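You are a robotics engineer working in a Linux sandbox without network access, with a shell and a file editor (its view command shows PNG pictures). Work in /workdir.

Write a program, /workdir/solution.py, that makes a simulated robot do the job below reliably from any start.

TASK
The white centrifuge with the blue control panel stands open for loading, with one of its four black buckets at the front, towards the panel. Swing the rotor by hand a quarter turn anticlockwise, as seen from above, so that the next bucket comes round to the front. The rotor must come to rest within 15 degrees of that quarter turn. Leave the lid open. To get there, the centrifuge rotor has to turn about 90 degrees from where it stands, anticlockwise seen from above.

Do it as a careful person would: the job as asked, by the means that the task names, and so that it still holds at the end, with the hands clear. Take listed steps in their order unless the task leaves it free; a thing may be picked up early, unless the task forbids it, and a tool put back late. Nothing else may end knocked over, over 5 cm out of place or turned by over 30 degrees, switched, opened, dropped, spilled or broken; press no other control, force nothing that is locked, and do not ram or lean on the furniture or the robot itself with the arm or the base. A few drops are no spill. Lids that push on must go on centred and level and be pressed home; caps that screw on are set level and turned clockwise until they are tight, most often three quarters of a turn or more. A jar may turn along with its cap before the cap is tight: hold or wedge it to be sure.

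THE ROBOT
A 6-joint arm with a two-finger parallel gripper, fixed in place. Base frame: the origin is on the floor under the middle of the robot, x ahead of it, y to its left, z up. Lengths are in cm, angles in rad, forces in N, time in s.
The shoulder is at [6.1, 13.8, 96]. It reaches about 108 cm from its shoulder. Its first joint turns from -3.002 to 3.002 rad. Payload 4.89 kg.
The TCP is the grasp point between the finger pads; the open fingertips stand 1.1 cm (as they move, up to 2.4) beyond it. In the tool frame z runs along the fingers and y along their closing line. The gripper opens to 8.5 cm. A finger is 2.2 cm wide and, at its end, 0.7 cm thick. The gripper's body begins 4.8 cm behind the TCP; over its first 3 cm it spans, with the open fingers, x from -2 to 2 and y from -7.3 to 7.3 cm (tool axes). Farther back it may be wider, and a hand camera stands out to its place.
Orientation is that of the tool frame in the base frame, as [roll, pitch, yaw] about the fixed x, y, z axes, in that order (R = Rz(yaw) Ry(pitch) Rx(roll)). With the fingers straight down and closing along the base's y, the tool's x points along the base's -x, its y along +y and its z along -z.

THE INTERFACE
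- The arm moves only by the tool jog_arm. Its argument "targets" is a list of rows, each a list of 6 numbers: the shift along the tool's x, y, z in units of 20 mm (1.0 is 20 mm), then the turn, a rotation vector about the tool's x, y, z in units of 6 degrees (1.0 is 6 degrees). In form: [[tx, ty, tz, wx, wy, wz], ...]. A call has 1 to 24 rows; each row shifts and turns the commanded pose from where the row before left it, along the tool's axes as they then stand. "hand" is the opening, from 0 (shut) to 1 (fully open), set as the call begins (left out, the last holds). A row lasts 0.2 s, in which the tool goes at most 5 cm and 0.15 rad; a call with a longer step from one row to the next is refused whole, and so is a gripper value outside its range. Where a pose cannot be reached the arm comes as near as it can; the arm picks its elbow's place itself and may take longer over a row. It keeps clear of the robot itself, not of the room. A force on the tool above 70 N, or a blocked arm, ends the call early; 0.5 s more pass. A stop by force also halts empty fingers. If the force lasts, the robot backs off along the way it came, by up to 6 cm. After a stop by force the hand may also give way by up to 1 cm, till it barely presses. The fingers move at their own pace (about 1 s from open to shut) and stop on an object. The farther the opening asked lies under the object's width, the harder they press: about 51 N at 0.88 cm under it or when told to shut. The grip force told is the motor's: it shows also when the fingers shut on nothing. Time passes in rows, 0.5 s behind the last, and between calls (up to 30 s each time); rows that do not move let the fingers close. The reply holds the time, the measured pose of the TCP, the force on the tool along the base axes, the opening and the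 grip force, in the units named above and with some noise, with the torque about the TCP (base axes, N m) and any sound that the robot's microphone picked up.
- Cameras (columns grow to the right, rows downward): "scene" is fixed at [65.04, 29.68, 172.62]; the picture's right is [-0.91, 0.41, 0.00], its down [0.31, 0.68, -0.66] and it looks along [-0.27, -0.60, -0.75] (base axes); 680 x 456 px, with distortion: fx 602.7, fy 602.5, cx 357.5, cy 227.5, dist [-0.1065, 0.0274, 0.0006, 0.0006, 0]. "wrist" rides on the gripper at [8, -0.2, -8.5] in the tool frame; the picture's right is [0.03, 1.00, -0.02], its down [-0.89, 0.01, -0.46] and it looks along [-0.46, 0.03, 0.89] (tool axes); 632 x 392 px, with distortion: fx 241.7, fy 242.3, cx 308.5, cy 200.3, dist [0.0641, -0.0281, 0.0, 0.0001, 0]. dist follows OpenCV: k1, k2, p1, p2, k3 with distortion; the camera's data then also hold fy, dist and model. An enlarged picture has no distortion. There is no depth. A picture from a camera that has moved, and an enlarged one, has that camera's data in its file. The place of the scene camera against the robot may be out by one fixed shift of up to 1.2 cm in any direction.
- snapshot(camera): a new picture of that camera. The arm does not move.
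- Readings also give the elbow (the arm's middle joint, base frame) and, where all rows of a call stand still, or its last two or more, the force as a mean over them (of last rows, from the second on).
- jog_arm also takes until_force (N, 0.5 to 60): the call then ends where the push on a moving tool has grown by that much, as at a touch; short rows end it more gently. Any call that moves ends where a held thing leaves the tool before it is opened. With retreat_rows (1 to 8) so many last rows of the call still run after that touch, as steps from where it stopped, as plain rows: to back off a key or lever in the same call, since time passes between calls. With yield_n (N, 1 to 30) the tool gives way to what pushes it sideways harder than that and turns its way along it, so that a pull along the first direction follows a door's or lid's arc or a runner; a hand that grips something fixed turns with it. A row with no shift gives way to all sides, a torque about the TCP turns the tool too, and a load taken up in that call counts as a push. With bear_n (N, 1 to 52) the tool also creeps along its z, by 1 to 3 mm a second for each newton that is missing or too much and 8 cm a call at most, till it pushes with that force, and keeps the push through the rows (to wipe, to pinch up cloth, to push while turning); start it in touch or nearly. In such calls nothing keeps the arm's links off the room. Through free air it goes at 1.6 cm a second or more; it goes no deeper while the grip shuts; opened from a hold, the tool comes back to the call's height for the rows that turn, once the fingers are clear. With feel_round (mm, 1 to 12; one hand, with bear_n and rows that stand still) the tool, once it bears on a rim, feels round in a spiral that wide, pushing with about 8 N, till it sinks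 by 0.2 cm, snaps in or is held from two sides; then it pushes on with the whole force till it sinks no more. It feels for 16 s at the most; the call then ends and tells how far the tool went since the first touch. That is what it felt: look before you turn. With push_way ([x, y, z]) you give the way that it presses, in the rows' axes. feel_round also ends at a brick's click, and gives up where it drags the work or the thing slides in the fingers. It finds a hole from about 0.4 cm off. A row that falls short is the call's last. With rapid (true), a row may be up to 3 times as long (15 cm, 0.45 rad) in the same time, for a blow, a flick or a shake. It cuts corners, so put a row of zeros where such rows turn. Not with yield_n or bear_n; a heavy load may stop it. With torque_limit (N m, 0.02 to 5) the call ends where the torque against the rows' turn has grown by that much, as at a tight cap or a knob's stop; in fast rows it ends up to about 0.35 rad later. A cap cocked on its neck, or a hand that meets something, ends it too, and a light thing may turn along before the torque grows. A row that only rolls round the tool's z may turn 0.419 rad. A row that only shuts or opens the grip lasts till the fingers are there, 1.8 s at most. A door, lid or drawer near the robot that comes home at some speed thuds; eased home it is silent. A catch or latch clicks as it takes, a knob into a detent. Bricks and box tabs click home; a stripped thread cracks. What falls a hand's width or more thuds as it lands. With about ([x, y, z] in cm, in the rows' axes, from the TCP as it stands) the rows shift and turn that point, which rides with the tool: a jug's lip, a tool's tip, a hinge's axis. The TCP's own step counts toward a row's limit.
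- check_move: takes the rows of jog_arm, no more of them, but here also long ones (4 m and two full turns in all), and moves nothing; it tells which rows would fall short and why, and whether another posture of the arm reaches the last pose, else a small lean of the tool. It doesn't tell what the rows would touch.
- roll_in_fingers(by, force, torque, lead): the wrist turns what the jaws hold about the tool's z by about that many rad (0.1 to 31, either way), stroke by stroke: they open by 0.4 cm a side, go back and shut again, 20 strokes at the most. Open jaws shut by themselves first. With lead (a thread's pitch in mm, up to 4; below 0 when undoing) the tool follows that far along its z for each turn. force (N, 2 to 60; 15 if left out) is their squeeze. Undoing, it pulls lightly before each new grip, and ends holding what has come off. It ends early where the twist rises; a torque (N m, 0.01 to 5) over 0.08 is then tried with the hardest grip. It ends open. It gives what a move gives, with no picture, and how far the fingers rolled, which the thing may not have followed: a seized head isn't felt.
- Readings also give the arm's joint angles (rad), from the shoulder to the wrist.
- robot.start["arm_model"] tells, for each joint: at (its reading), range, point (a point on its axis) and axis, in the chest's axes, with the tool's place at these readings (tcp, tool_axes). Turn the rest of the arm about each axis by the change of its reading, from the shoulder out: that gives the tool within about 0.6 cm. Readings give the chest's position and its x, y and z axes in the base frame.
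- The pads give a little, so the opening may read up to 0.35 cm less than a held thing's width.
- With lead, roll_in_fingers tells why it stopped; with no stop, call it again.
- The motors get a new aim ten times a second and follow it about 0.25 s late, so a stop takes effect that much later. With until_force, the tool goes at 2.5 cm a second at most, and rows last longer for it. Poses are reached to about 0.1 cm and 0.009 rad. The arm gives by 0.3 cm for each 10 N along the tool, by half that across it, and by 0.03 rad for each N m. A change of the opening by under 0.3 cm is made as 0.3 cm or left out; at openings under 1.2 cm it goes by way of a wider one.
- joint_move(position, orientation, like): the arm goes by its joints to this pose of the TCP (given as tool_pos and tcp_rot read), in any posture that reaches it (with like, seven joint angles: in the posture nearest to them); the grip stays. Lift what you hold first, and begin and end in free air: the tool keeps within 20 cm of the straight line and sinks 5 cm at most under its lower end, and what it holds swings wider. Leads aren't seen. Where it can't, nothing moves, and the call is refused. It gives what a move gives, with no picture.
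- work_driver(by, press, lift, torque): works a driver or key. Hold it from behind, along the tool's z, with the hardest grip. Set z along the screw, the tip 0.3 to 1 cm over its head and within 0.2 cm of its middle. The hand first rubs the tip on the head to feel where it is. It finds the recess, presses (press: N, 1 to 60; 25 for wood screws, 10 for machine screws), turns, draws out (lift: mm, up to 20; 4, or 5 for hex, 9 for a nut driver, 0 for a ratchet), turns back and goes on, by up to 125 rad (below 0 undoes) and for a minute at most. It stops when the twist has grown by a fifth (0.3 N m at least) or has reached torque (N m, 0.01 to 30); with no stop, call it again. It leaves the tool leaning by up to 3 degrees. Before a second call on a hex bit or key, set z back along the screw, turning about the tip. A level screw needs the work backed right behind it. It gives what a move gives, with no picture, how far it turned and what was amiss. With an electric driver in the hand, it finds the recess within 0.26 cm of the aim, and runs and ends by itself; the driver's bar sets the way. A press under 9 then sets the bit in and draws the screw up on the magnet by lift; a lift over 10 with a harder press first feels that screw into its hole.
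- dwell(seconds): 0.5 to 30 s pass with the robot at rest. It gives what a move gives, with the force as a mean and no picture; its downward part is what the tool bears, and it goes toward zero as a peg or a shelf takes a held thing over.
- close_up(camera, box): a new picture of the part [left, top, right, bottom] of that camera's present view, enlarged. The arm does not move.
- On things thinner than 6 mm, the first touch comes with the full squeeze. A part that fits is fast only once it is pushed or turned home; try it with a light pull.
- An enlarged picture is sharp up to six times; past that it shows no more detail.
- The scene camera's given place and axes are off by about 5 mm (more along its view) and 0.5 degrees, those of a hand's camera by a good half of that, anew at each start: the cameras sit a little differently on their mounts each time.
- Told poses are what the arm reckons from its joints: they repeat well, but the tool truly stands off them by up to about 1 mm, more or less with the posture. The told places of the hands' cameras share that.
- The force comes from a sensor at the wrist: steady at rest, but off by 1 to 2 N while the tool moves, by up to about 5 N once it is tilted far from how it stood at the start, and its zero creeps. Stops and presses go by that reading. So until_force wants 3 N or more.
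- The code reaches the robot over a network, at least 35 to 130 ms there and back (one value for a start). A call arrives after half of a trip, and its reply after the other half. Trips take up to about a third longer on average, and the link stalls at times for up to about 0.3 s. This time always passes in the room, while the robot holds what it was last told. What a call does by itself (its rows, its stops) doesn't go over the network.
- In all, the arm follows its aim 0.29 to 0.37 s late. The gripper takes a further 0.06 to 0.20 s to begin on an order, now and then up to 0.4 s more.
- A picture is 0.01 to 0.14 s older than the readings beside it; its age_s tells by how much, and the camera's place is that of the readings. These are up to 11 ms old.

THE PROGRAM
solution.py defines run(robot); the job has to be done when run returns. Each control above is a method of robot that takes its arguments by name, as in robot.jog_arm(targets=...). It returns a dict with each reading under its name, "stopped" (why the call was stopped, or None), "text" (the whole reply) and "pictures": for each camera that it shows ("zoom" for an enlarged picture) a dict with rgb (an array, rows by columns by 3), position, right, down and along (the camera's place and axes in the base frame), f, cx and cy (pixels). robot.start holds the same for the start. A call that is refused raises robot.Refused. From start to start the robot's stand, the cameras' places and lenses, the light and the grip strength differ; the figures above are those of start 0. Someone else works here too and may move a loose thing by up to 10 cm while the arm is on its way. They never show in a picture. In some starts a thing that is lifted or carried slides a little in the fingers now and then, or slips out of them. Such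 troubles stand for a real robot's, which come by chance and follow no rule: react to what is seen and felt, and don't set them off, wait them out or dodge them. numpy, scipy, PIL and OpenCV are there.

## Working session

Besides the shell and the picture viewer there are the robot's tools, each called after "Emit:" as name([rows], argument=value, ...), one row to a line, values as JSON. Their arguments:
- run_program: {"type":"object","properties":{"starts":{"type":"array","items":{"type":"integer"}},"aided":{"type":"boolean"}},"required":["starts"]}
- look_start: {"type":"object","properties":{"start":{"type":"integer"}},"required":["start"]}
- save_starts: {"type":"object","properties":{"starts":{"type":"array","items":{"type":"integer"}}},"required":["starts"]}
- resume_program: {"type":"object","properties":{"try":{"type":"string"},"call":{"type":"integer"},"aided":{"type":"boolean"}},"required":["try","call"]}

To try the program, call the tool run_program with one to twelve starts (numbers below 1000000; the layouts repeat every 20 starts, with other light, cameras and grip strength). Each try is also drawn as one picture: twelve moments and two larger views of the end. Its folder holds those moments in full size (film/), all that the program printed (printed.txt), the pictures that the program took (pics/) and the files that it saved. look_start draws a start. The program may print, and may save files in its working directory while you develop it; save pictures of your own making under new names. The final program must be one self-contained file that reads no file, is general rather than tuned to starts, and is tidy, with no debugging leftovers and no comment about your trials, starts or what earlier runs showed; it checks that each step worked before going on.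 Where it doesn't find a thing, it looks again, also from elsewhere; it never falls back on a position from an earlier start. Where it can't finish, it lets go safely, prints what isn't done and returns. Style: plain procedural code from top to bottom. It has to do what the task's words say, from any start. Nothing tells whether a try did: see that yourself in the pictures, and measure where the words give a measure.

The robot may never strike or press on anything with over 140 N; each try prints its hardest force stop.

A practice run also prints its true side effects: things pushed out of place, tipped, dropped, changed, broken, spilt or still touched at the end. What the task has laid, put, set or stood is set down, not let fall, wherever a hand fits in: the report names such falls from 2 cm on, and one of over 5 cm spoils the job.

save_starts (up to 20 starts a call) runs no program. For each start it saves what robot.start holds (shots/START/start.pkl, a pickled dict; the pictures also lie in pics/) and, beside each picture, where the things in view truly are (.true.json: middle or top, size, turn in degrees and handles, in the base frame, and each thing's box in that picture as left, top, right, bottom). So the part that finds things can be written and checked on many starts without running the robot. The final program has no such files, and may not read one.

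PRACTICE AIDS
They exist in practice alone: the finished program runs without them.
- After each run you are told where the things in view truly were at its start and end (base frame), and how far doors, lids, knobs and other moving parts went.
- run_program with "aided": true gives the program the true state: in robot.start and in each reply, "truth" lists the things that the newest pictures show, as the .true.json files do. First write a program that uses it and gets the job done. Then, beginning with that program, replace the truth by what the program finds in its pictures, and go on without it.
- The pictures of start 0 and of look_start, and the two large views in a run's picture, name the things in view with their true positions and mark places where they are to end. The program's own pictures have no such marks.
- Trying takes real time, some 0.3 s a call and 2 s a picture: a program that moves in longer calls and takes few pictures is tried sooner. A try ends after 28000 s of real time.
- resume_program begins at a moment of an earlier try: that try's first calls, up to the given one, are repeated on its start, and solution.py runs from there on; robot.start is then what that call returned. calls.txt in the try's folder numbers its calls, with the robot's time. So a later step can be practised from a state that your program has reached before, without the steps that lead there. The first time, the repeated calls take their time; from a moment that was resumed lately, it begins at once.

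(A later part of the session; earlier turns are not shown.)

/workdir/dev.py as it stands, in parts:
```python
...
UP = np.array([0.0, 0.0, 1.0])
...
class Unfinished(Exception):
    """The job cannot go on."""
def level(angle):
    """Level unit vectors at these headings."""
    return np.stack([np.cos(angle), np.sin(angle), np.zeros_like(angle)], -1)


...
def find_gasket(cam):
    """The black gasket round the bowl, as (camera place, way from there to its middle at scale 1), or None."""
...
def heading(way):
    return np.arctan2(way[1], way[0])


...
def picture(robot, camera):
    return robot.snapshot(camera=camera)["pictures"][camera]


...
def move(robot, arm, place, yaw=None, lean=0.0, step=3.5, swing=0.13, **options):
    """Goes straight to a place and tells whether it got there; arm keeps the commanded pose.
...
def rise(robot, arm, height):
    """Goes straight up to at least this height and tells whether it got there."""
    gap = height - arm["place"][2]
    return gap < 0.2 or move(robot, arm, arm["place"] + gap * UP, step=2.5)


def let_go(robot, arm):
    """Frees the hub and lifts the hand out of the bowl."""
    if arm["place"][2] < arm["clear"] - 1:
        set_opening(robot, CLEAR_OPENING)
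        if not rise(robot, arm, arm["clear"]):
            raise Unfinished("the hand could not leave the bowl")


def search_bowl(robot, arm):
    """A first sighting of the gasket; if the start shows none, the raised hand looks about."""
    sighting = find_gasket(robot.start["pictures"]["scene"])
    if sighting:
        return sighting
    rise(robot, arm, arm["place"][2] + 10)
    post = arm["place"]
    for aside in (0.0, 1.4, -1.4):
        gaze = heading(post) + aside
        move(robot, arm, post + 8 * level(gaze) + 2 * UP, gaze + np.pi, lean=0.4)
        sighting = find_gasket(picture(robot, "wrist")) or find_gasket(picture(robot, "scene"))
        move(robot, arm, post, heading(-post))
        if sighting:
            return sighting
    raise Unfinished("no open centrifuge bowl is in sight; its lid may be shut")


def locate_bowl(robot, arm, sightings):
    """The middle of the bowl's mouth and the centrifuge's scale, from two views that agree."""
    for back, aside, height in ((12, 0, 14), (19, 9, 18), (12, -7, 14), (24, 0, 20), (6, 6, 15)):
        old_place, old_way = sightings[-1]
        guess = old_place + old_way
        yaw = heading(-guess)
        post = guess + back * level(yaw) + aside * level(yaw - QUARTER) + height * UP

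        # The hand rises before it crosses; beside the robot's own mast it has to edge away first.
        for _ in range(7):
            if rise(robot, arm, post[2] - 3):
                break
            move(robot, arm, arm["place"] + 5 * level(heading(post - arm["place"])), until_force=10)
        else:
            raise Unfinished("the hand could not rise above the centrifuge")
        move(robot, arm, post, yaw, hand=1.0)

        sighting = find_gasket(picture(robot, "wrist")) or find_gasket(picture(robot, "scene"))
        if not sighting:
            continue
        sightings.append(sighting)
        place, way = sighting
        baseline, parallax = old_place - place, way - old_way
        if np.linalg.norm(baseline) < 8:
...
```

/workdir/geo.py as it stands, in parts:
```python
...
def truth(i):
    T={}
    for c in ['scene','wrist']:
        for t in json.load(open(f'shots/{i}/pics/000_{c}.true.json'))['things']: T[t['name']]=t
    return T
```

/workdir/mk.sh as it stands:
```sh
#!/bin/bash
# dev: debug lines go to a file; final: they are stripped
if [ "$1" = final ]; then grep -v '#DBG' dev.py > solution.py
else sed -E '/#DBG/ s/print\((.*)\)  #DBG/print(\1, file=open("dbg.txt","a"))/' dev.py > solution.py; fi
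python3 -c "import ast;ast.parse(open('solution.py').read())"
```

Emit:
run_program(starts=[0,2,8,13,15])

```text
start 0: the program ran to its end; ended at 118 s after 72 calls; force stops 0; side effects: none; picture: runs/019_start0/film.png
truly, at the start (base frame, cm): centrifuge rotor middle [58.4, -31.4, 105.9], turned to -0.0 degrees (shut 0.0, open 360.0); centrifuge time dial middle [49.3, -1.6, 108.2], turned to 0.0 degrees (shut 0.0, open 120.0); centrifuge start key middle [30.6, -21.1, 107.9], slid to -0.0 (shut 0.0, open 0.3); centrifuge stop key middle [26.9, -24.8, 107.9], slid to -0.0 (shut 0.0, open 0.3)
truly, at the end (base frame, cm): centrifuge rotor middle [58.4, -31.4, 105.9], turned to 89.8 degrees (shut 0.0, open 360.0); centrifuge middle [55.2, -28.2, 106.4], turned -135.0 degrees; centrifuge start key middle [30.6, -21.1, 107.9], slid to -0.0 (shut 0.0, open 0.3); centrifuge stop key middle [26.9, -24.8, 107.9], slid to -0.0 (shut 0.0, open 0.3); centrifuge time dial middle [49.3, -1.6, 108.2], turned to 0.0 degrees (shut 0.0, open 120.0); centrifuge lid middle [74.1, -47.0, 139.7], turned to 88.0 degrees (shut 0.0, open 88.0)
truly, parts that move: centrifuge rotor turns from 0 (shut) to 360 (open) degrees: -0 at the start, -0 to 89.8 on the way, 89.8 at the end; centrifuge time dial turns from 0 (shut) to 120 (open) degrees: 0 at the start, 0 to 0 on the way, 0 at the end; centrifuge start key slides from 0 (shut) to 3 (open) mm: -0 at the start, -0 to -0 on the way, -0 at the end; centrifuge stop key slides from 0 (shut) to 3 (open) mm: -0 at the start, -0 to -0 on the way, -0 at the end; centrifuge lid turns from 0 (shut) to 88 (open) degrees: 88 at the start, 88 to 88 on the way, 88 at the end
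Done: the rotor stands 90 degrees farther anticlockwise.

start 2: the program ran to its end; ended at 126 s after 72 calls; force stops 0; side effects: none; picture: runs/019_start2/film.png
truly, at the start (base frame, cm): centrifuge rotor middle [50.7, -48.8, 105.8], turned to -0.0 degrees (shut 0.0, open 360.0); centrifuge time dial middle [41.6, -19.1, 108.1], turned to 0.0 degrees (shut 0.0, open 120.0)
truly, at the end (base frame, cm): centrifuge rotor middle [50.7, -48.8, 105.8], turned to 89.9 degrees (shut 0.0, open 360.0); centrifuge middle [47.5, -45.6, 106.3], turned -135.0 degrees; centrifuge start key middle [23.0, -38.5, 107.8], slid to -0.0 (shut 0.0, open 0.3); centrifuge time dial middle [41.6, -19.1, 108.1], turned to 0.0 degrees (shut 0.0, open 120.0); centrifuge stop key middle [19.3, -42.3, 107.8], slid to -0.0 (shut 0.0, open 0.3); centrifuge lid middle [66.5, -64.3, 139.5], turned to 88.0 degrees (shut 0.0, open 88.0)
truly, parts that move: centrifuge rotor turns from 0 (shut) to 360 (open) degrees: -0 at the start, -0 to 89.9 on the way, 89.9 at the end; centrifuge time dial turns from 0 (shut) to 120 (open) degrees: 0 at the start, 0 to 0 on the way, 0 at the end; centrifuge start key slides from 0 (shut) to 3 (open) mm: -0 at the start, -0 to -0 on the way, -0 at the end; centrifuge stop key slides from 0 (shut) to 3 (open) mm: -0 at the start, -0 to -0 on the way, -0 at the end; centrifuge lid turns from 0 (shut) to 88 (open) degrees: 88 at the start, 88 to 88 on the way, 88 at the end
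Done: the rotor stands 90 degrees farther anticlockwise.

start 8: the program ran to its end; ended at 11 s after 13 calls; force stops 0; side effects: none; picture: runs/019_start8/film.png
truly, at the start (base frame, cm): centrifuge rotor middle [58.4, -32.6, 106.0], turned to -0.0 degrees (shut 0.0, open 360.0); centrifuge stop key middle [26.7, -27.6, 108.0], slid to -0.0 (shut 0.0, open 0.3); water bath heat dial middle [12.1, -60.6, 101.2], turned to -0.0 degrees (shut 0.0, open 170.0); centrifuge start key middle [30.2, -23.7, 108.0], slid to -0.0 (shut 0.0, open 0.3); water bath power switch middle [8.7, -64.6, 100.9], turned to -11.0 degrees (shut -11.0, open 11.0); water bath middle [27.9, -70.5, 103.3], turned -132.0 degrees; centrifuge middle [55.0, -29.6, 106.5], turned -132.0 degrees
truly, at the end (base frame, cm): centrifuge rotor middle [58.4, -32.6, 106.0], turned to -0.0 degrees (shut 0.0, open 360.0); centrifuge stop key middle [26.7, -27.6, 108.0], slid to -0.0 (shut 0.0, open 0.3); water bath heat dial middle [12.1, -60.6, 101.2], turned to -0.0 degrees (shut 0.0, open 170.0); water bath power switch middle [8.7, -64.6, 100.9], turned to -11.0 degrees (shut -11.0, open 11.0); tube cap middle [-10.2, -68.1, 107.2], turned -132.0 degrees; water bath middle [27.9, -70.5, 103.3], turned -132.0 degrees
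truly, parts that move: centrifuge rotor turns from 0 (shut) to 360 (open) degrees: -0 at the start, -0 to -0 on the way, -0 at the end; centrifuge stop key slides from 0 (shut) to 3 (open) mm: -0 at the start, -0 to -0 on the way, -0 at the end; water bath heat dial turns from 0 (shut) to 170 (open) degrees: -0 at the start, -0 to -0 on the way, -0 at the end; centrifuge start key slides from 0 (shut) to 3 (open) mm: -0 at the start, -0 to -0 on the way, -0 at the end; water bath power switch turns from -11 (shut) to 11 (open) degrees: -11 at the start, -11 to -11 on the way, -11 at the end
Not done: no open centrifuge bowl is in sight; its lid may be shut. The rotor has turned 0 of 90 degrees.

start 13: the program ran to its end; ended at 110 s after 68 calls; force stops 0; side effects: none; picture: runs/019_start13/film.png
truly, at the start (base frame, cm): centrifuge rotor middle [56.3, -36.9, 97.7], turned to -0.0 degrees (shut 0.0, open 360.0); centrifuge stop key middle [27.2, -31.8, 99.5], slid to -0.0 (shut 0.0, open 0.2); water bath heat dial middle [13.2, -61.9, 93.3], turned to 0.0 degrees (shut 0.0, open 170.0); water bath power switch middle [10.0, -65.6, 93.0], turned to -11.0 degrees (shut -11.0, open 11.0); tube cap middle [-7.4, -68.3, 99.4], turned -133.0 degrees; water bath middle [27.6, -71.4, 95.2], turned -133.0 degrees; centrifuge middle [53.3, -34.1, 98.1], turned -133.0 degrees; sample tube middle [-7.4, -68.3, 93.9], turned -133.0 degrees; tube cap middle [-7.2, -73.7, 99.4], turned -133.0 degrees
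truly, at the end (base frame, cm): centrifuge rotor middle [56.3, -36.9, 97.7], turned to 89.8 degrees (shut 0.0, open 360.0); centrifuge start key middle [30.5, -28.2, 99.5], slid to -0.0 (shut 0.0, open 0.2); centrifuge middle [53.3, -34.1, 98.1], turned -133.0 degrees; centrifuge stop key middle [27.2, -31.8, 99.5], slid to -0.0 (shut 0.0, open 0.2); centrifuge time dial middle [47.1, -9.7, 99.8], turned to 0.0 degrees (shut 0.0, open 120.0); centrifuge lid middle [71.3, -50.8, 128.8], turned to 88.0 degrees (shut 0.0, open 88.0)
truly, parts that move: centrifuge rotor turns from 0 (shut) to 360 (open) degrees: -0 at the start, -0 to 89.8 on the way, 89.8 at the end; centrifuge stop key slides from 0 (shut) to 2 (open) mm: -0 at the start, -0 to -0 on the way, -0 at the end; water bath heat dial turns from 0 (shut) to 170 (open) degrees: 0 at the start, 0 to 0 on the way, 0 at the end; water bath power switch turns from -11 (shut) to 11 (open) degrees: -11 at the start, -11 to -11 on the way, -11 at the end; centrifuge start key slides from 0 (shut) to 2 (open) mm: -0 at the start, -0 to -0 on the way, -0 at the end; centrifuge time dial turns from 0 (shut) to 120 (open) degrees: 0 at the start, 0 to 0 on the way, 0 at the end; centrifuge lid turns from 0 (shut) to 88 (open) degrees: 88 at the start, 88 to 88 on the way, 88 at the end
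Done: the rotor stands 90 degrees farther anticlockwise.

start 15: the program ran to its end; ended at 122 s after 72 calls; force stops 0; side effects: none; picture: runs/019_start15/film.png
truly, at the start (base frame, cm): centrifuge rotor middle [58.1, -36.6, 108.1], turned to -0.0 degrees (shut 0.0, open 360.0); centrifuge time dial middle [51.7, -5.6, 110.5], turned to 0.0 degrees (shut 0.0, open 120.0); centrifuge start key middle [31.0, -23.5, 110.1], slid to -0.0 (shut 0.0, open 0.3); centrifuge stop key middle [26.9, -27.0, 110.1], slid to -0.0 (shut 0.0, open 0.3)
truly, at the end (base frame, cm): centrifuge rotor middle [58.1, -36.6, 108.1], turned to 90.0 degrees (shut 0.0, open 360.0); centrifuge middle [55.2, -33.1, 108.6], turned -140.0 degrees; centrifuge start key middle [31.0, -23.5, 110.1], slid to -0.0 (shut 0.0, open 0.3); centrifuge stop key middle [26.9, -27.0, 110.1], slid to -0.0 (shut 0.0, open 0.3); centrifuge time dial middle [51.7, -5.6, 110.5], turned to 0.0 degrees (shut 0.0, open 120.0); centrifuge lid middle [72.6, -53.8, 142.4], turned to 88.0 degrees (shut 0.0, open 88.0)
truly, parts that move: centrifuge rotor turns from 0 (shut) to 360 (open) degrees: -0 at the start, -0.5 to 90 on the way, 90 at the end; centrifuge time dial turns from 0 (shut) to 120 (open) degrees: 0 at the start, 0 to 0 on the way, 0 at the end; centrifuge start key slides from 0 (shut) to 3 (open) mm: -0 at the start, -0 to -0 on the way, -0 at the end; centrifuge stop key slides from 0 (shut) to 3 (open) mm: -0 at the start, -0 to -0 on the way, -0 at the end; centrifuge lid turns from 0 (shut) to 88 (open) degrees: 88 at the start, 88 to 88 on the way, 88 at the end
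Done: the rotor stands 90 degrees farther anticlockwise.
```

```bash
cd /workdir && tail -n 18 solution.py > faults.txt && ./mk.sh final && cat runs/019_start8/dbg.txt; for s in 0 2 13 15; do echo == $s; grep -e gasket -e bowl runs/019_start$s/dbg.txt | tr '\n' '|'; echo; done; python3 -c "
import cv2,numpy as np,glob
fs=sorted(glob.glob('runs/019_start8/pics/*wrist.png')); print(fs)
I=[cv2.imread(f) for f in fs]
cv2.imwrite('pics/search8.png',np.vstack([np.hstack(I[:2]),np.hstack(I[2:4])]))
"; python3 - <<'E'
import pickle,glob,numpy as np,geo
for i in range(0,78):
    s=pickle.load(open(f'/workdir/shots/{i}/start.pkl','rb')); T=geo.truth(i)
    if 'centrifuge rotor' in T:
        c=np.array(T['centrifuge rotor']['centre']); p=np.array(s['tool_pos'])
        d=c-p; a=np.degrees(np.arctan2(d[1],d[0])-np.arctan2(p[1],p[0]))
        print(i,np.round(p),'dist %.0f dz %.0f aside %.0f'%(np.hypot(*d[:2]),-d[2],(a+180)%360-180), end=' | ')
E
```

```text
  move [ 16.38 -44.52 131.51] [16.39, -44.5, 130.3] -179.9 [-0.3, 0.2, -0.3] 0.02 8.52  True
  move [ 19.15 -52.01 132.3 ] [16.45, -44.59, 130.27] 179.5 [0.5, 0.4, -0.7] 0.03 8.52  True
gasket 0.42
  move [ 16.39 -44.5  130.3 ] [16.39, -44.49, 130.3] 171.1 [0.1, -0.3, -0.3] 0.04 8.52  True
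  move [ 24.26 -43.05 132.3 ] [16.39, -44.5, 130.29] 171.1 [0.1, -0.6, -0.3] 0.05 8.52  True
gasket 0.42
  move [ 16.39 -44.5  130.3 ] [16.43, -44.59, 130.3] 110.2 [0.3, 0.1, -0.4] 0.02 8.52  False
  move [  9.46 -48.5  132.3 ] [16.43, -44.58, 130.3] 110.4 [-0.1, 0.0, 0.0] 0.02 8.52  True
gasket 0.42
  move [ 16.39 -44.5  130.3 ] [16.43, -44.58, 130.3] 110.4 [0.0, 0.2, -0.1] 0.02 8.52  False
== 0
gasket 0.42|gasket 0.42|gasket 0.78|gasket 0.72|bowl [ 58.42 -31.19 117.9 ] 1.044 0.2|gasket 0.77|gasket 0.8|bowl [ 58.48 -31.08 117.92] 1.042 0.05|gasket 0.78|bowl [ 58.51 -31.07 117.83] 1.042 0.08|
== 2
gasket 0.42|gasket 0.42|gasket 0.81|gasket 0.63|bowl [ 50.7  -48.29 117.75] 1.03 0.34|gasket 0.69|gasket 0.74|bowl [ 50.97 -48.45 117.38] 1.042 0.07|gasket 0.72|bowl [ 50.92 -48.44 117.43] 1.041 0.04|
== 13
gasket 0.42|gasket 0.59|gasket 0.78|bowl [ 56.73 -36.4  108.82] 0.967 0.09|gasket 0.72|gasket 0.78|bowl [ 56.79 -36.42 108.99] 0.966 0.05|gasket 0.74|bowl [ 56.74 -36.41 108.97] 0.966 0.05|
== 15
gasket 0.42|gasket 0.42|gasket 0.82|gasket 0.78|bowl [ 58.05 -36.63 120.45] 1.054 0.28|gasket 0.71|gasket 0.83|bowl [ 58.07 -36.75 120.34] 1.061 0.06|gasket 0.76|bowl [ 58.95 -37.66 119.2 ] 1.104 0.1|
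['runs/019_start8/pics/000_wrist.png', 'runs/019_start8/pics/003_wrist.png', 'runs/019_start8/pics/007_wrist.png', 'runs/019_start8/pics/011_wrist.png']
0 [ 42.  13. 126.] dist 47 dz 20 aside -88 | 1 [ 30. -44. 119.] dist 36 dz 23 aside 82 | 2 [ 39.   1. 129.] dist 51 dz 23 aside -78 | 3 [ 43.  -4. 126.] dist 39 dz 20 aside -68 | 4 [ 60.  12. 112.] dist 39 dz 16 aside -104 | 5 [ 58. -14. 115.] dist 16 dz 19 aside -51 | 6 [ 63.  -0. 113.] dist 28 dz 21 aside -93 | 7 [ 19. -44. 123.] dist 38 dz 18 aside 77 | 8 [ 16. -45. 122.] dist 44 dz 16 aside 86 | 9 [ 49.  -9. 118.] dist 29 dz 22 aside -67 | 10 [ 23. -43. 120.] dist 31 dz 15 aside 74 | 11 [ 35. -16. 130.] dist 30 dz 24 aside -4 | 12 [ 47.  -7. 127.] dist 28 dz 20 aside -55 | 13 [ 18. -42. 117.] dist 39 dz 19 aside 75 | 14 [ 56.  -5. 121.] dist 30 dz 25 aside -84 | 15 [ 47.   7. 127.] dist 45 dz 18 aside -85 | 16 [ 25. -40. 124.] dist 30 dz 20 aside 69 | 18 [ 38. -28. 127.] dist 19 dz 20 aside 24 | 19 [ 54.  -5. 114.] dist 27 dz 16 aside -73 | 20 [ 45. -24. 126.] dist 16 dz 20 aside -2 | 21 [ 56.   7. 118.] dist 36 dz 21 aside -87 | 22 [ 51. -23. 120.] dist 26 dz 14 aside -67 | 23 [  9. -47. 118.] dist 46 dz 12 aside 87 | 24 [ 30. -54. 111.] dist 40 dz 14 aside 105 | 25 [ 61. -14. 115.] dist 15 dz 19 aside -60 | 26 [ 60.  -9. 114.] dist 19 dz 22 aside -76 | 27 [ 46. -16. 124.] dist 23 dz 19 aside -46 | 28 [ 34. -19. 128.] dist 28 dz 22 aside -2 | 29 [ 54. -16. 118.] dist 22 dz 23 aside -68 | 30 [ 47.  -3. 126.] dist 34 dz 21 aside -76 | 31 [ 37. -29. 129.] dist 24 dz 24 aside 35 | 32 [ 47.  -9. 126.] dist 26 dz 19 aside -50 | 33 [ 56. -16. 115.] dist 21 dz 17 aside -73 | 34 [ 28. -38. 120.] dist 28 dz 24 aside 60 | 35 [ 47.  -7. 125.] dist 31 dz 17 aside -60 | 36 [ 56.   7. 120.] dist 42 dz 16 aside -99 | 38 [ 37. -10.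 130.] dist 29 dz 23 aside -32 | 39 [ 48. -20. 119.] dist 16 dz 21 aside -21 | 40 [ 21. -43. 130.] dist 39 dz 24 aside 81 | 41 [ 43.  16. 116.] dist 49 dz 19 aside -88 | 42 [ 45. -21. 125.] dist 28 dz 19 aside -52 | 43 [ 47.  -7. 123.] dist 35 dz 17 aside -69 | 44 [ 45.  14. 113.] dist 43 dz 16 aside -89 | 45 [ 55. -13. 120.] dist 19 dz 24 aside -43 | 46 [ 55. -12. 109.] dist 17 dz 17 aside -55 | 47 [ 47.   8. 124.] dist 46 dz 20 aside -88 | 48 [ 33. -34. 125.] dist 25 dz 19 aside 48 | 49 [ 10. -50. 112.] dist 47 dz 16 aside 93 | 50 [ 39. -37. 122.] dist 15 dz 17 aside 49 | 51 [ 28. -33. 123.] dist 33 dz 18 aside 54 | 52 [ 27. -39. 125.] dist 33 dz 18 aside 68 | 53 [ 13. -43. 115.] dist 43 dz 18 aside 81 | 54 [ 53.   1. 114.] dist 36 dz 17 aside -86 | 55 [ 38.  -6. 130.] dist 37 dz 22 aside -49 | 56 [ 48.   5. 124.] dist 40 dz 20 aside -85 | 57 [  9. -48. 115.] dist 48 dz 21 aside 92 | 58 [ 20. -33. 130.] dist 37 dz 23 aside 61 | 59 [ 47.  -6. 123.] dist 28 dz 25 aside -57 | 60 [ 44. -34. 127.] dist 14 dz 21 aside 50 | 61 [ 30. -35. 114.] dist 32 dz 17 aside 61 | 62 [  4. -46. 118.] dist 46 dz 12 aside 80 | 63 [ 21. -33. 130.] dist 35 dz 25 aside 45 | 64 [ 55. -10. 113.] dist 18 dz 17 aside -70 | 65 [ 60.  -4. 115.] dist 24 dz 19 aside -74 | 66 [ 23. -54. 107.] dist 46 dz 15 aside 100 | 67 [ 44. -19. 125.] dist 22 dz 20 aside -33 | 68 [ 51. -19. 124.] dist 15 dz 18 aside -39 | 69 [ 13. -46. 119.] dist 43 dz 23 aside 85 | 70 [ 32. -33. 122.] dist 22 dz 18 aside 38 | 71 [ 32. -22. 129.] dist 31 dz 24 aside 17 | 72 [ 34. -30. 126.] dist 25 dz 19 aside 36 | 73 [ 52.   7. 118.] dist 44 dz 21 aside -92 | 74 [ 63.  -7. 111.] dist 29 dz 15 aside -96 | 75 [ 50. -12. 125.] dist 26 dz 17 aside -60 | 76 [ 18. -44. 119.] dist 38 dz 14 aside 83 | 
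```

View /workdir/pics/search8.png

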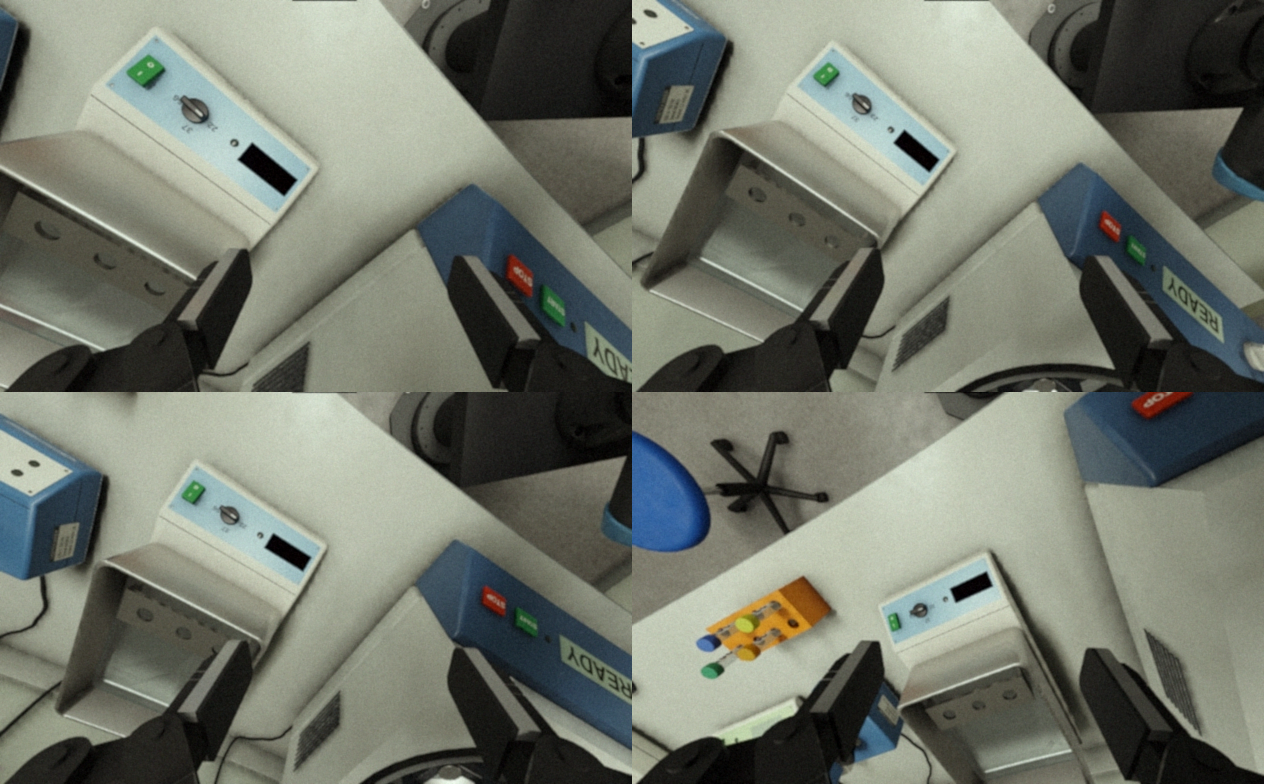

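```bash
cd /workdir && python3 - <<'E'
s=open('dev.py').read()
old=s[s.index("\n        # The hand rises before it crosses;"):s.index("        move(robot, arm, post, yaw, hand=1.0)")]
s=s.replace(old,"        climb(robot, arm, post - 3 * UP)\n")
s=s.replace('''def let_go(robot, arm):''','''def climb(robot, arm, goal):
    """Rises to the goal's height before crossing to it; beside the robot's own mast the hand edges over first."""
    for _ in range(7):
        if rise(robot, arm, goal[2]):
            return
        move(robot, arm, arm["place"] + 5 * level(heading(goal - arm["place"])), until_force=10)
    raise Unfinished("the hand could not rise above the centrifuge")


def let_go(robot, arm):''')
old=s[s.index('    rise(robot, arm, arm["place"][2] + 10)'):s.index('        if sighting:\n            return sighting\n    raise')]
s=s.replace(old,'''    x, y, z = arm["place"]
    post = np.hypot(x, y) * level(np.clip(heading([x, y]), -0.8, 0.8)) + (z + 10) * UP
    climb(robot, arm, post)
    for aside in (0.0, 1.4, -1.4):
        gaze = heading(post) + aside
        move(robot, arm, post, heading(-post), until_force=15)
        move(robot, arm, post + 8 * level(gaze) + 2 * UP, gaze + np.pi, lean=0.4, until_force=15)
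        sighting = find_gasket(picture(robot, "wrist")) or find_gasket(picture(robot, "scene"))
''')
open('dev.py','w').write(s)
E
sed -n '/^def rise/,/^def look_at_rotor/p' dev.py; ./mk.sh; cat faults.txt >> solution.py; tail -n 22 solution.py
```

```text
def rise(robot, arm, height):
    """Goes straight up to at least this height and tells whether it got there."""
    gap = height - arm["place"][2]
    return gap < 0.2 or move(robot, arm, arm["place"] + gap * UP, step=2.5)


def climb(robot, arm, goal):
    """Rises to the goal's height before crossing to it; beside the robot's own mast the hand edges over first."""
    for _ in range(7):
        if rise(robot, arm, goal[2]):
            return
        move(robot, arm, arm["place"] + 5 * level(heading(goal - arm["place"])), until_force=10)
    raise Unfinished("the hand could not rise above the centrifuge")


def let_go(robot, arm):
    """Frees the hub and lifts the hand out of the bowl."""
    if arm["place"][2] < arm["clear"] - 1:
        set_opening(robot, CLEAR_OPENING)
        if not rise(robot, arm, arm["clear"]):
            raise Unfinished("the hand could not leave the bowl")


def search_bowl(robot, arm):
    """A first sighting of the gasket; if the start shows none, the raised hand looks about."""
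    sighting = find_gasket(robot.start["pictures"]["scene"])
    if sighting:
        return sighting
    x, y, z = arm["place"]
    post = np.hypot(x, y) * level(np.clip(heading([x, y]), -0.8, 0.8)) + (z + 10) * UP
    climb(robot, arm, post)
    for aside in (0.0, 1.4, -1.4):
        gaze = heading(post) + aside
        move(robot, arm, post, heading(-post), until_force=15)
        move(robot, arm, post + 8 * level(gaze) + 2 * UP, gaze + np.pi, lean=0.4, until_force=15)
        sighting = find_gasket(picture(robot, "wrist")) or find_gasket(picture(robot, "scene"))
        if sighting:
            return sighting
    raise Unfinished("no open centrifuge bowl is in sight; its lid may be shut")


def locate_bowl(robot, arm, sightings):
    """The middle of the bowl's mouth and the centrifuge's scale, from two views that agree."""
    for back, aside, height in ((12, 0, 14), (19, 9, 18), (12, -7, 14), (24, 0, 20), (6, 6, 15)):
        old_place, old_way = sightings[-1]
        guess = old_place + old_way
        yaw = heading(-guess)
        post = guess + back * level(yaw) + aside * level(yaw - QUARTER) + height * UP
        climb(robot, arm, post - 3 * UP)
        move(robot, arm, post, yaw, hand=1.0)

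        sighting = find_gasket(picture(robot, "wrist")) or find_gasket(picture(robot, "scene"))
        if not sighting:
            continue
        sightings.append(sighting)
        place, way = sighting
        baseline, parallax = old_place - place, way - old_way
        if np.linalg.norm(baseline) < 8:
            continue
        scale = baseline @ parallax / (parallax @ parallax)
        print("bowl", np.round(place + scale * way, 2), round(scale, 3), round(np.linalg.norm(baseline - scale * parallax), 2))  #DBG
        if 0.8 < scale < 1.2 and np.linalg.norm(baseline - scale * parallax) < 1 + 0.04 * np.linalg.norm(baseline):
            return place + scale * way, scale
    raise Unfinished("no two views of the bowl agreed")


def look_at_rotor(robot, rotor, least):
        try:
            let_go(robot, arm)
        except (Unfinished, robot.Refused) as trouble:
            print(f"The hand is not clear: {trouble}.")
            print(f"The hand is not clear: {trouble}.")


_fg, _gh, _fr, _n = find_gasket, grip_hub, find_rotor, {"g": 0, "h": 0, "r": 0}
def find_gasket(cam):
    _n["g"] += 1
    if _n["g"] == 1:
        _n["scene"] = np.array(cam["position"])
    return None if np.allclose(cam["position"], _n["scene"]) else _fg(cam)
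def grip_hub(robot, arm, rotor):
    _n["h"] += 1
    return _gh(robot, arm, rotor) and _n["h"] > 1
def find_rotor(cam, bowl, scale, least):
    if least == 2:
        _n["r"] += 1
        if _n["r"] == 2:
            return None
    return _fr(cam, bowl, scale, least)
```

Emit:
run_program(starts=[8,62,24,66,60])

```text
start 8: the program ran to its end; ended at 122 s after 66 calls; force stops 0; side effects: none; picture: runs/020_start8/film.png
truly, at the start (base frame, cm): centrifuge rotor middle [58.4, -32.6, 106.0], turned to -0.0 degrees (shut 0.0, open 360.0); centrifuge stop key middle [26.7, -27.6, 108.0], slid to -0.0 (shut 0.0, open 0.3); water bath heat dial middle [12.1, -60.6, 101.2], turned to -0.0 degrees (shut 0.0, open 170.0); centrifuge start key middle [30.2, -23.7, 108.0], slid to -0.0 (shut 0.0, open 0.3); water bath power switch middle [8.7, -64.6, 100.9], turned to -11.0 degrees (shut -11.0, open 11.0); water bath middle [27.9, -70.5, 103.3], turned -132.0 degrees; centrifuge middle [55.0, -29.6, 106.5], turned -132.0 degrees
truly, at the end (base frame, cm): centrifuge rotor middle [58.4, -32.6, 106.0], turned to 89.9 degrees (shut 0.0, open 360.0); centrifuge middle [55.0, -29.6, 106.5], turned -132.0 degrees; centrifuge start key middle [30.2, -23.7, 108.0], slid to -0.0 (shut 0.0, open 0.3); centrifuge stop key middle [26.7, -27.6, 108.0], slid to -0.0 (shut 0.0, open 0.3); centrifuge time dial middle [47.8, -3.3, 108.3], turned to 0.0 degrees (shut 0.0, open 120.0); centrifuge lid middle [74.9, -47.4, 139.7], turned to 88.0 degrees (shut 0.0, open 88.0)
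truly, parts that move: centrifuge rotor turns from 0 (shut) to 360 (open) degrees: -0 at the start, -0 to 89.9 on the way, 89.9 at the end; centrifuge stop key slides from 0 (shut) to 3 (open) mm: -0 at the start, -0 to -0 on the way, -0 at the end; water bath heat dial turns from 0 (shut) to 170 (open) degrees: -0 at the start, -0 to -0 on the way, -0 at the end; centrifuge start key slides from 0 (shut) to 3 (open) mm: -0 at the start, -0 to -0 on the way, -0 at the end; water bath power switch turns from -11 (shut) to 11 (open) degrees: -11 at the start, -11 to -11 on the way, -11 at the end; centrifuge lid turns from 0 (shut) to 88 (open) degrees: 88 at the start, 88 to 88 on the way, 88 at the end; centrifuge time dial turns from 0 (shut) to 120 (open) degrees: 0 at the start, 0 to 0 on the way, 0 at the end
Done: the rotor stands 90 degrees farther anticlockwise.

start 62: the program ran to its end; ended at 121 s after 72 calls; force stops 0; side effects: none; picture: runs/020_start62/film.png
truly, at the start (base frame, cm): centrifuge rotor middle [50.7, -48.8, 105.8], turned to -0.0 degrees (shut 0.0, open 360.0); centrifuge stop key middle [19.3, -42.3, 107.8], slid to -0.0 (shut 0.0, open 0.3); centrifuge start key middle [23.0, -38.5, 107.8], slid to -0.0 (shut 0.0, open 0.3); water bath heat dial middle [3.2, -74.5, 101.0], turned to -0.0 degrees (shut 0.0, open 170.0); water bath power switch middle [-0.4, -78.4, 100.7], turned to -11.0 degrees (shut -11.0, open 11.0)
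truly, at the end (base frame, cm): centrifuge rotor middle [50.7, -48.8, 105.8], turned to 89.6 degrees (shut 0.0, open 360.0); centrifuge middle [47.5, -45.6, 106.3], turned -135.0 degrees; centrifuge start key middle [23.0, -38.5, 107.8], slid to -0.0 (shut 0.0, open 0.3); centrifuge time dial middle [41.6, -19.1, 108.1], turned to 0.0 degrees (shut 0.0, open 120.0); centrifuge stop key middle [19.3, -42.3, 107.8], slid to -0.0 (shut 0.0, open 0.3); centrifuge lid middle [66.5, -64.3, 139.5], turned to 88.0 degrees (shut 0.0, open 88.0)
truly, parts that move: centrifuge rotor turns from 0 (shut) to 360 (open) degrees: -0 at the start, -0 to 89.6 on the way, 89.6 at the end; centrifuge stop key slides from 0 (shut) to 3 (open) mm: -0 at the start, -0 to -0 on the way, -0 at the end; centrifuge start key slides from 0 (shut) to 3 (open) mm: -0 at the start, -0 to -0 on the way, -0 at the end; water bath heat dial turns from 0 (shut) to 170 (open) degrees: -0 at the start, -0 to -0 on the way, -0 at the end; water bath power switch turns from -11 (shut) to 11 (open) degrees: -11 at the start, -11 to -11 on the way, -11 at the end; centrifuge time dial turns from 0 (shut) to 120 (open) degrees: 0 at the start, 0 to 0 on the way, 0 at the end; centrifuge lid turns from 0 (shut) to 88 (open) degrees: 88 at the start, 88 to 88 on the way, 88 at the end
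Done: the rotor stands 90 degrees farther anticlockwise.

start 24: the program ran to its end; ended at 116 s after 68 calls; force stops 0; side effects: none; picture: runs/020_start24/film.png
truly, at the start (base frame, cm): centrifuge rotor middle [58.4, -26.9, 96.3], turned to -0.0 degrees (shut 0.0, open 360.0); water bath middle [30.0, -61.3, 93.8], turned -133.0 degrees; water bath heat dial middle [15.6, -52.0, 91.9], turned to -0.0 degrees (shut 0.0, open 170.0); water bath power switch middle [12.4, -55.6, 91.6], turned to -11.0 degrees (shut -11.0, open 11.0); centrifuge stop key middle [29.4, -21.9, 98.1], slid to -0.0 (shut 0.0, open 0.2); vortex mixer middle [10.1, -78.5, 90.9], turned -133.0 degrees; tube cap middle [-4.9, -58.5, 97.9], turned -133.0 degrees; tube cap middle [-4.7, -63.7, 97.9], turned -133.0 degrees; vortex mixer power switch middle [3.8, -76.0, 93.1], turned to -11.0 degrees (shut -11.0, open 11.0); centrifuge start key middle [32.7, -18.4, 98.1], slid to -0.0 (shut 0.0, open 0.2); sample tube middle [-4.9, -58.5, 92.5], turned -133.0 degrees; sample tube middle [-4.7, -63.7, 92.5], turned -133.0 degrees; centrifuge cord middle [64.0, -64.5, 90.6]; water bath plug middle [42.4, -95.2, 105.7], turned -133.0 degrees; centrifuge middle [55.4, -24.1, 96.7], turned -133.0 degrees; tube cap middle [-9.9, -63.9, 97.9], turned -133.0 degrees
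truly, at the end (base frame, cm): centrifuge rotor middle [58.4, -26.9, 96.3], turned to 89.8 degrees (shut 0.0, open 360.0); centrifuge start key middle [32.7, -18.4, 98.1], slid to -0.0 (shut 0.0, open 0.2); centrifuge middle [55.4, -24.1, 96.7], turned -133.0 degrees; centrifuge stop key middle [29.4, -21.9, 98.1], slid to -0.0 (shut 0.0, open 0.2); centrifuge lid middle [73.3, -40.7, 127.2], turned to 88.0 degrees (shut 0.0, open 88.0)
truly, parts that move: centrifuge rotor turns from 0 (shut) to 360 (open) degrees: -0 at the start, -0 to 89.8 on the way, 89.8 at the end; water bath heat dial turns from 0 (shut) to 170 (open) degrees: -0 at the start, -0 to -0 on the way, -0 at the end; water bath power switch turns from -11 (shut) to 11 (open) degrees: -11 at the start, -11 to -11 on the way, -11 at the end; centrifuge stop key slides from 0 (shut) to 2 (open) mm: -0 at the start, -0 to -0 on the way, -0 at the end; vortex mixer power switch turns from -11 (shut) to 11 (open) degrees: -11 at the start, -11 to -11 on the way, -11 at the end; centrifuge start key slides from 0 (shut) to 2 (open) mm: -0 at the start, -0 to -0 on the way, -0 at the end; centrifuge lid turns from 0 (shut) to 88 (open) degrees: 88 at the start, 88 to 88 on the way, 88 at the end; centrifuge time dial turns from 0 (shut) to 120 (open) degrees: 0 at the start, 0 to 0 on the way, 0 at the end
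Done: the rotor stands 90 degrees farther anticlockwise.

start 66: the program ran to its end; ended at 115 s after 64 calls; force stops 0; side effects: none; picture: runs/020_start66/film.png
truly, at the start (base frame, cm): centrifuge rotor middle [61.4, -28.2, 92.0], turned to -0.0 degrees (shut 0.0, open 360.0); water bath heat dial middle [20.6, -56.3, 87.7], turned to 0.0 degrees (shut 0.0, open 170.0); water bath power switch middle [17.8, -60.0, 87.4], turned to -11.0 degrees (shut -11.0, open 11.0); water bath middle [35.1, -64.5, 89.5], turned -129.0 degrees; tube cap middle [-0.3, -63.9, 93.0], turned -129.0 degrees; tube cap middle [0.2, -68.8, 93.0], turned -129.0 degrees; sample tube middle [-0.3, -63.9, 88.0], turned -129.0 degrees; sample tube middle [0.2, -68.8, 88.0], turned -129.0 degrees; centrifuge stop key middle [33.1, -25.0, 93.7], slid to -0.0 (shut 0.0, open 0.2); vortex cup middle [17.6, -84.1, 93.2], slid to -0.0 (shut 0.0, open 0.4); vortex cup bearing middle [17.6, -84.1, 91.6], turned to 0.0 degrees (shut 0.0, open 360.0); vortex eccentric middle [17.5, -84.0, 91.4], turned to 0.0 degrees (shut 0.0, open 360.0); tube cap middle [-4.7, -69.3, 93.0], turned -129.0 degrees; vortex mixer power switch middle [10.0, -80.9, 88.9], turned to -11.0 degrees (shut -11.0, open 11.0); vortex mixer middle [16.2, -82.9, 86.7], turned -129.0 degrees; tube cap middle [-4.3, -74.2, 93.0], turned -129.0 degrees
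truly, at the end (base frame, cm): centrifuge rotor middle [61.4, -28.2, 92.0], turned to 90.0 degrees (shut 0.0, open 360.0); centrifuge start key middle [36.1, -21.4, 93.7], slid to -0.0 (shut 0.0, open 0.2); centrifuge middle [58.3, -25.6, 92.4], turned -129.0 degrees; centrifuge stop key middle [33.1, -25.0, 93.7], slid to -0.0 (shut 0.0, open 0.2); centrifuge time dial middle [50.9, -2.6, 94.0], turned to 0.0 degrees (shut 0.0, open 120.0); centrifuge lid middle [76.6, -40.6, 121.9], turned to 88.0 degrees (shut 0.0, open 88.0)
truly, parts that move: centrifuge rotor turns from 0 (shut) to 360 (open) degrees: -0 at the start, -0 to 90 on the way, 90 at the end; water bath heat dial turns from 0 (shut) to 170 (open) degrees: 0 at the start, 0 to 0 on the way, 0 at the end; water bath power switch turns from -11 (shut) to 11 (open) degrees: -11 at the start, -11 to -11 on the way, -11 at the end; centrifuge stop key slides from 0 (shut) to 2 (open) mm: -0 at the start, -0 to -0 on the way, -0 at the end; vortex cup slides from 0 (shut) to 4 (open) mm: -0 at the start, -0 to -0 on the way, -0 at the end; vortex cup bearing turns from 0 (shut) to 360 (open) degrees: 0 at the start, 0 to 0 on the way, 0 at the end; vortex eccentric turns from 0 (shut) to 360 (open) degrees: 0 at the start, 0 to 0 on the way, 0 at the end; vortex mixer power switch turns from -11 (shut) to 11 (open) degrees: -11 at the start, -11 to -11 on the way, -11 at the end
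Done: the rotor stands 90 degrees farther anticlockwise.

start 60: the program ran to its end; ended at 112 s after 64 calls; force stops 0; side effects: none; picture: runs/020_start60/film.png
truly, at the start (base frame, cm): centrifuge rotor middle [58.4, -31.4, 105.9], turned to -0.0 degrees (shut 0.0, open 360.0); centrifuge middle [55.2, -28.2, 106.4], turned -135.0 degrees; centrifuge start key middle [30.6, -21.1, 107.9], slid to -0.0 (shut 0.0, open 0.3); centrifuge stop key middle [26.9, -24.8, 107.9], slid to -0.0 (shut 0.0, open 0.3); centrifuge lid middle [74.2, -47.0, 139.7], turned to 88.0 degrees (shut 0.0, open 88.0); centrifuge time dial middle [49.3, -1.6, 108.2], turned to 0.0 degrees (shut 0.0, open 120.0)
truly, at the end (base frame, cm): centrifuge rotor middle [58.4, -31.4, 105.9], turned to 90.0 degrees (shut 0.0, open 360.0); centrifuge middle [55.2, -28.2, 106.4], turned -135.0 degrees; centrifuge start key middle [30.6, -21.1, 107.9], slid to -0.0 (shut 0.0, open 0.3); centrifuge stop key middle [26.9, -24.8, 107.9], slid to -0.0 (shut 0.0, open 0.3); centrifuge time dial middle [49.3, -1.6, 108.2], turned to 0.0 degrees (shut 0.0, open 120.0); centrifuge lid middle [74.2, -47.0, 139.7], turned to 88.0 degrees (shut 0.0, open 88.0)
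truly, parts that move: centrifuge rotor turns from 0 (shut) to 360 (open) degrees: -0 at the start, -0 to 90 on the way, 90 at the end; centrifuge start key slides from 0 (shut) to 3 (open) mm: -0 at the start, -0 to -0 on the way, -0 at the end; centrifuge stop key slides from 0 (shut) to 3 (open) mm: -0 at the start, -0 to -0 on the way, -0 at the end; centrifuge lid turns from 0 (shut) to 88 (open) degrees: 88 at the start, 88 to 88 on the way, 88 at the end; centrifuge time dial turns from 0 (shut) to 120 (open) degrees: 0 at the start, 0 to 0 on the way, 0 at the end
Done: the rotor stands 90 degrees farther anticlockwise.
```

```bash
cd /workdir && ./mk.sh final && grep -n -e DBG -e 'open(' -e _fg -e print solution.py; wc -l solution.py; awk 'length>120' solution.py; python3 -m pyflakes solution.py 2>&1 | head
```

```text
359:        print(f"Done: the rotor stands {np.degrees(rotor['turned']):.0f} degrees farther anticlockwise.")
361:        print(f"Not done: {reason}. The rotor has turned {np.degrees(rotor['turned']):.0f} of 90 degrees.")
365:            print(f"The hand is not clear: {trouble}.")
365 solution.py
python3.13: No module named pyflakes
```

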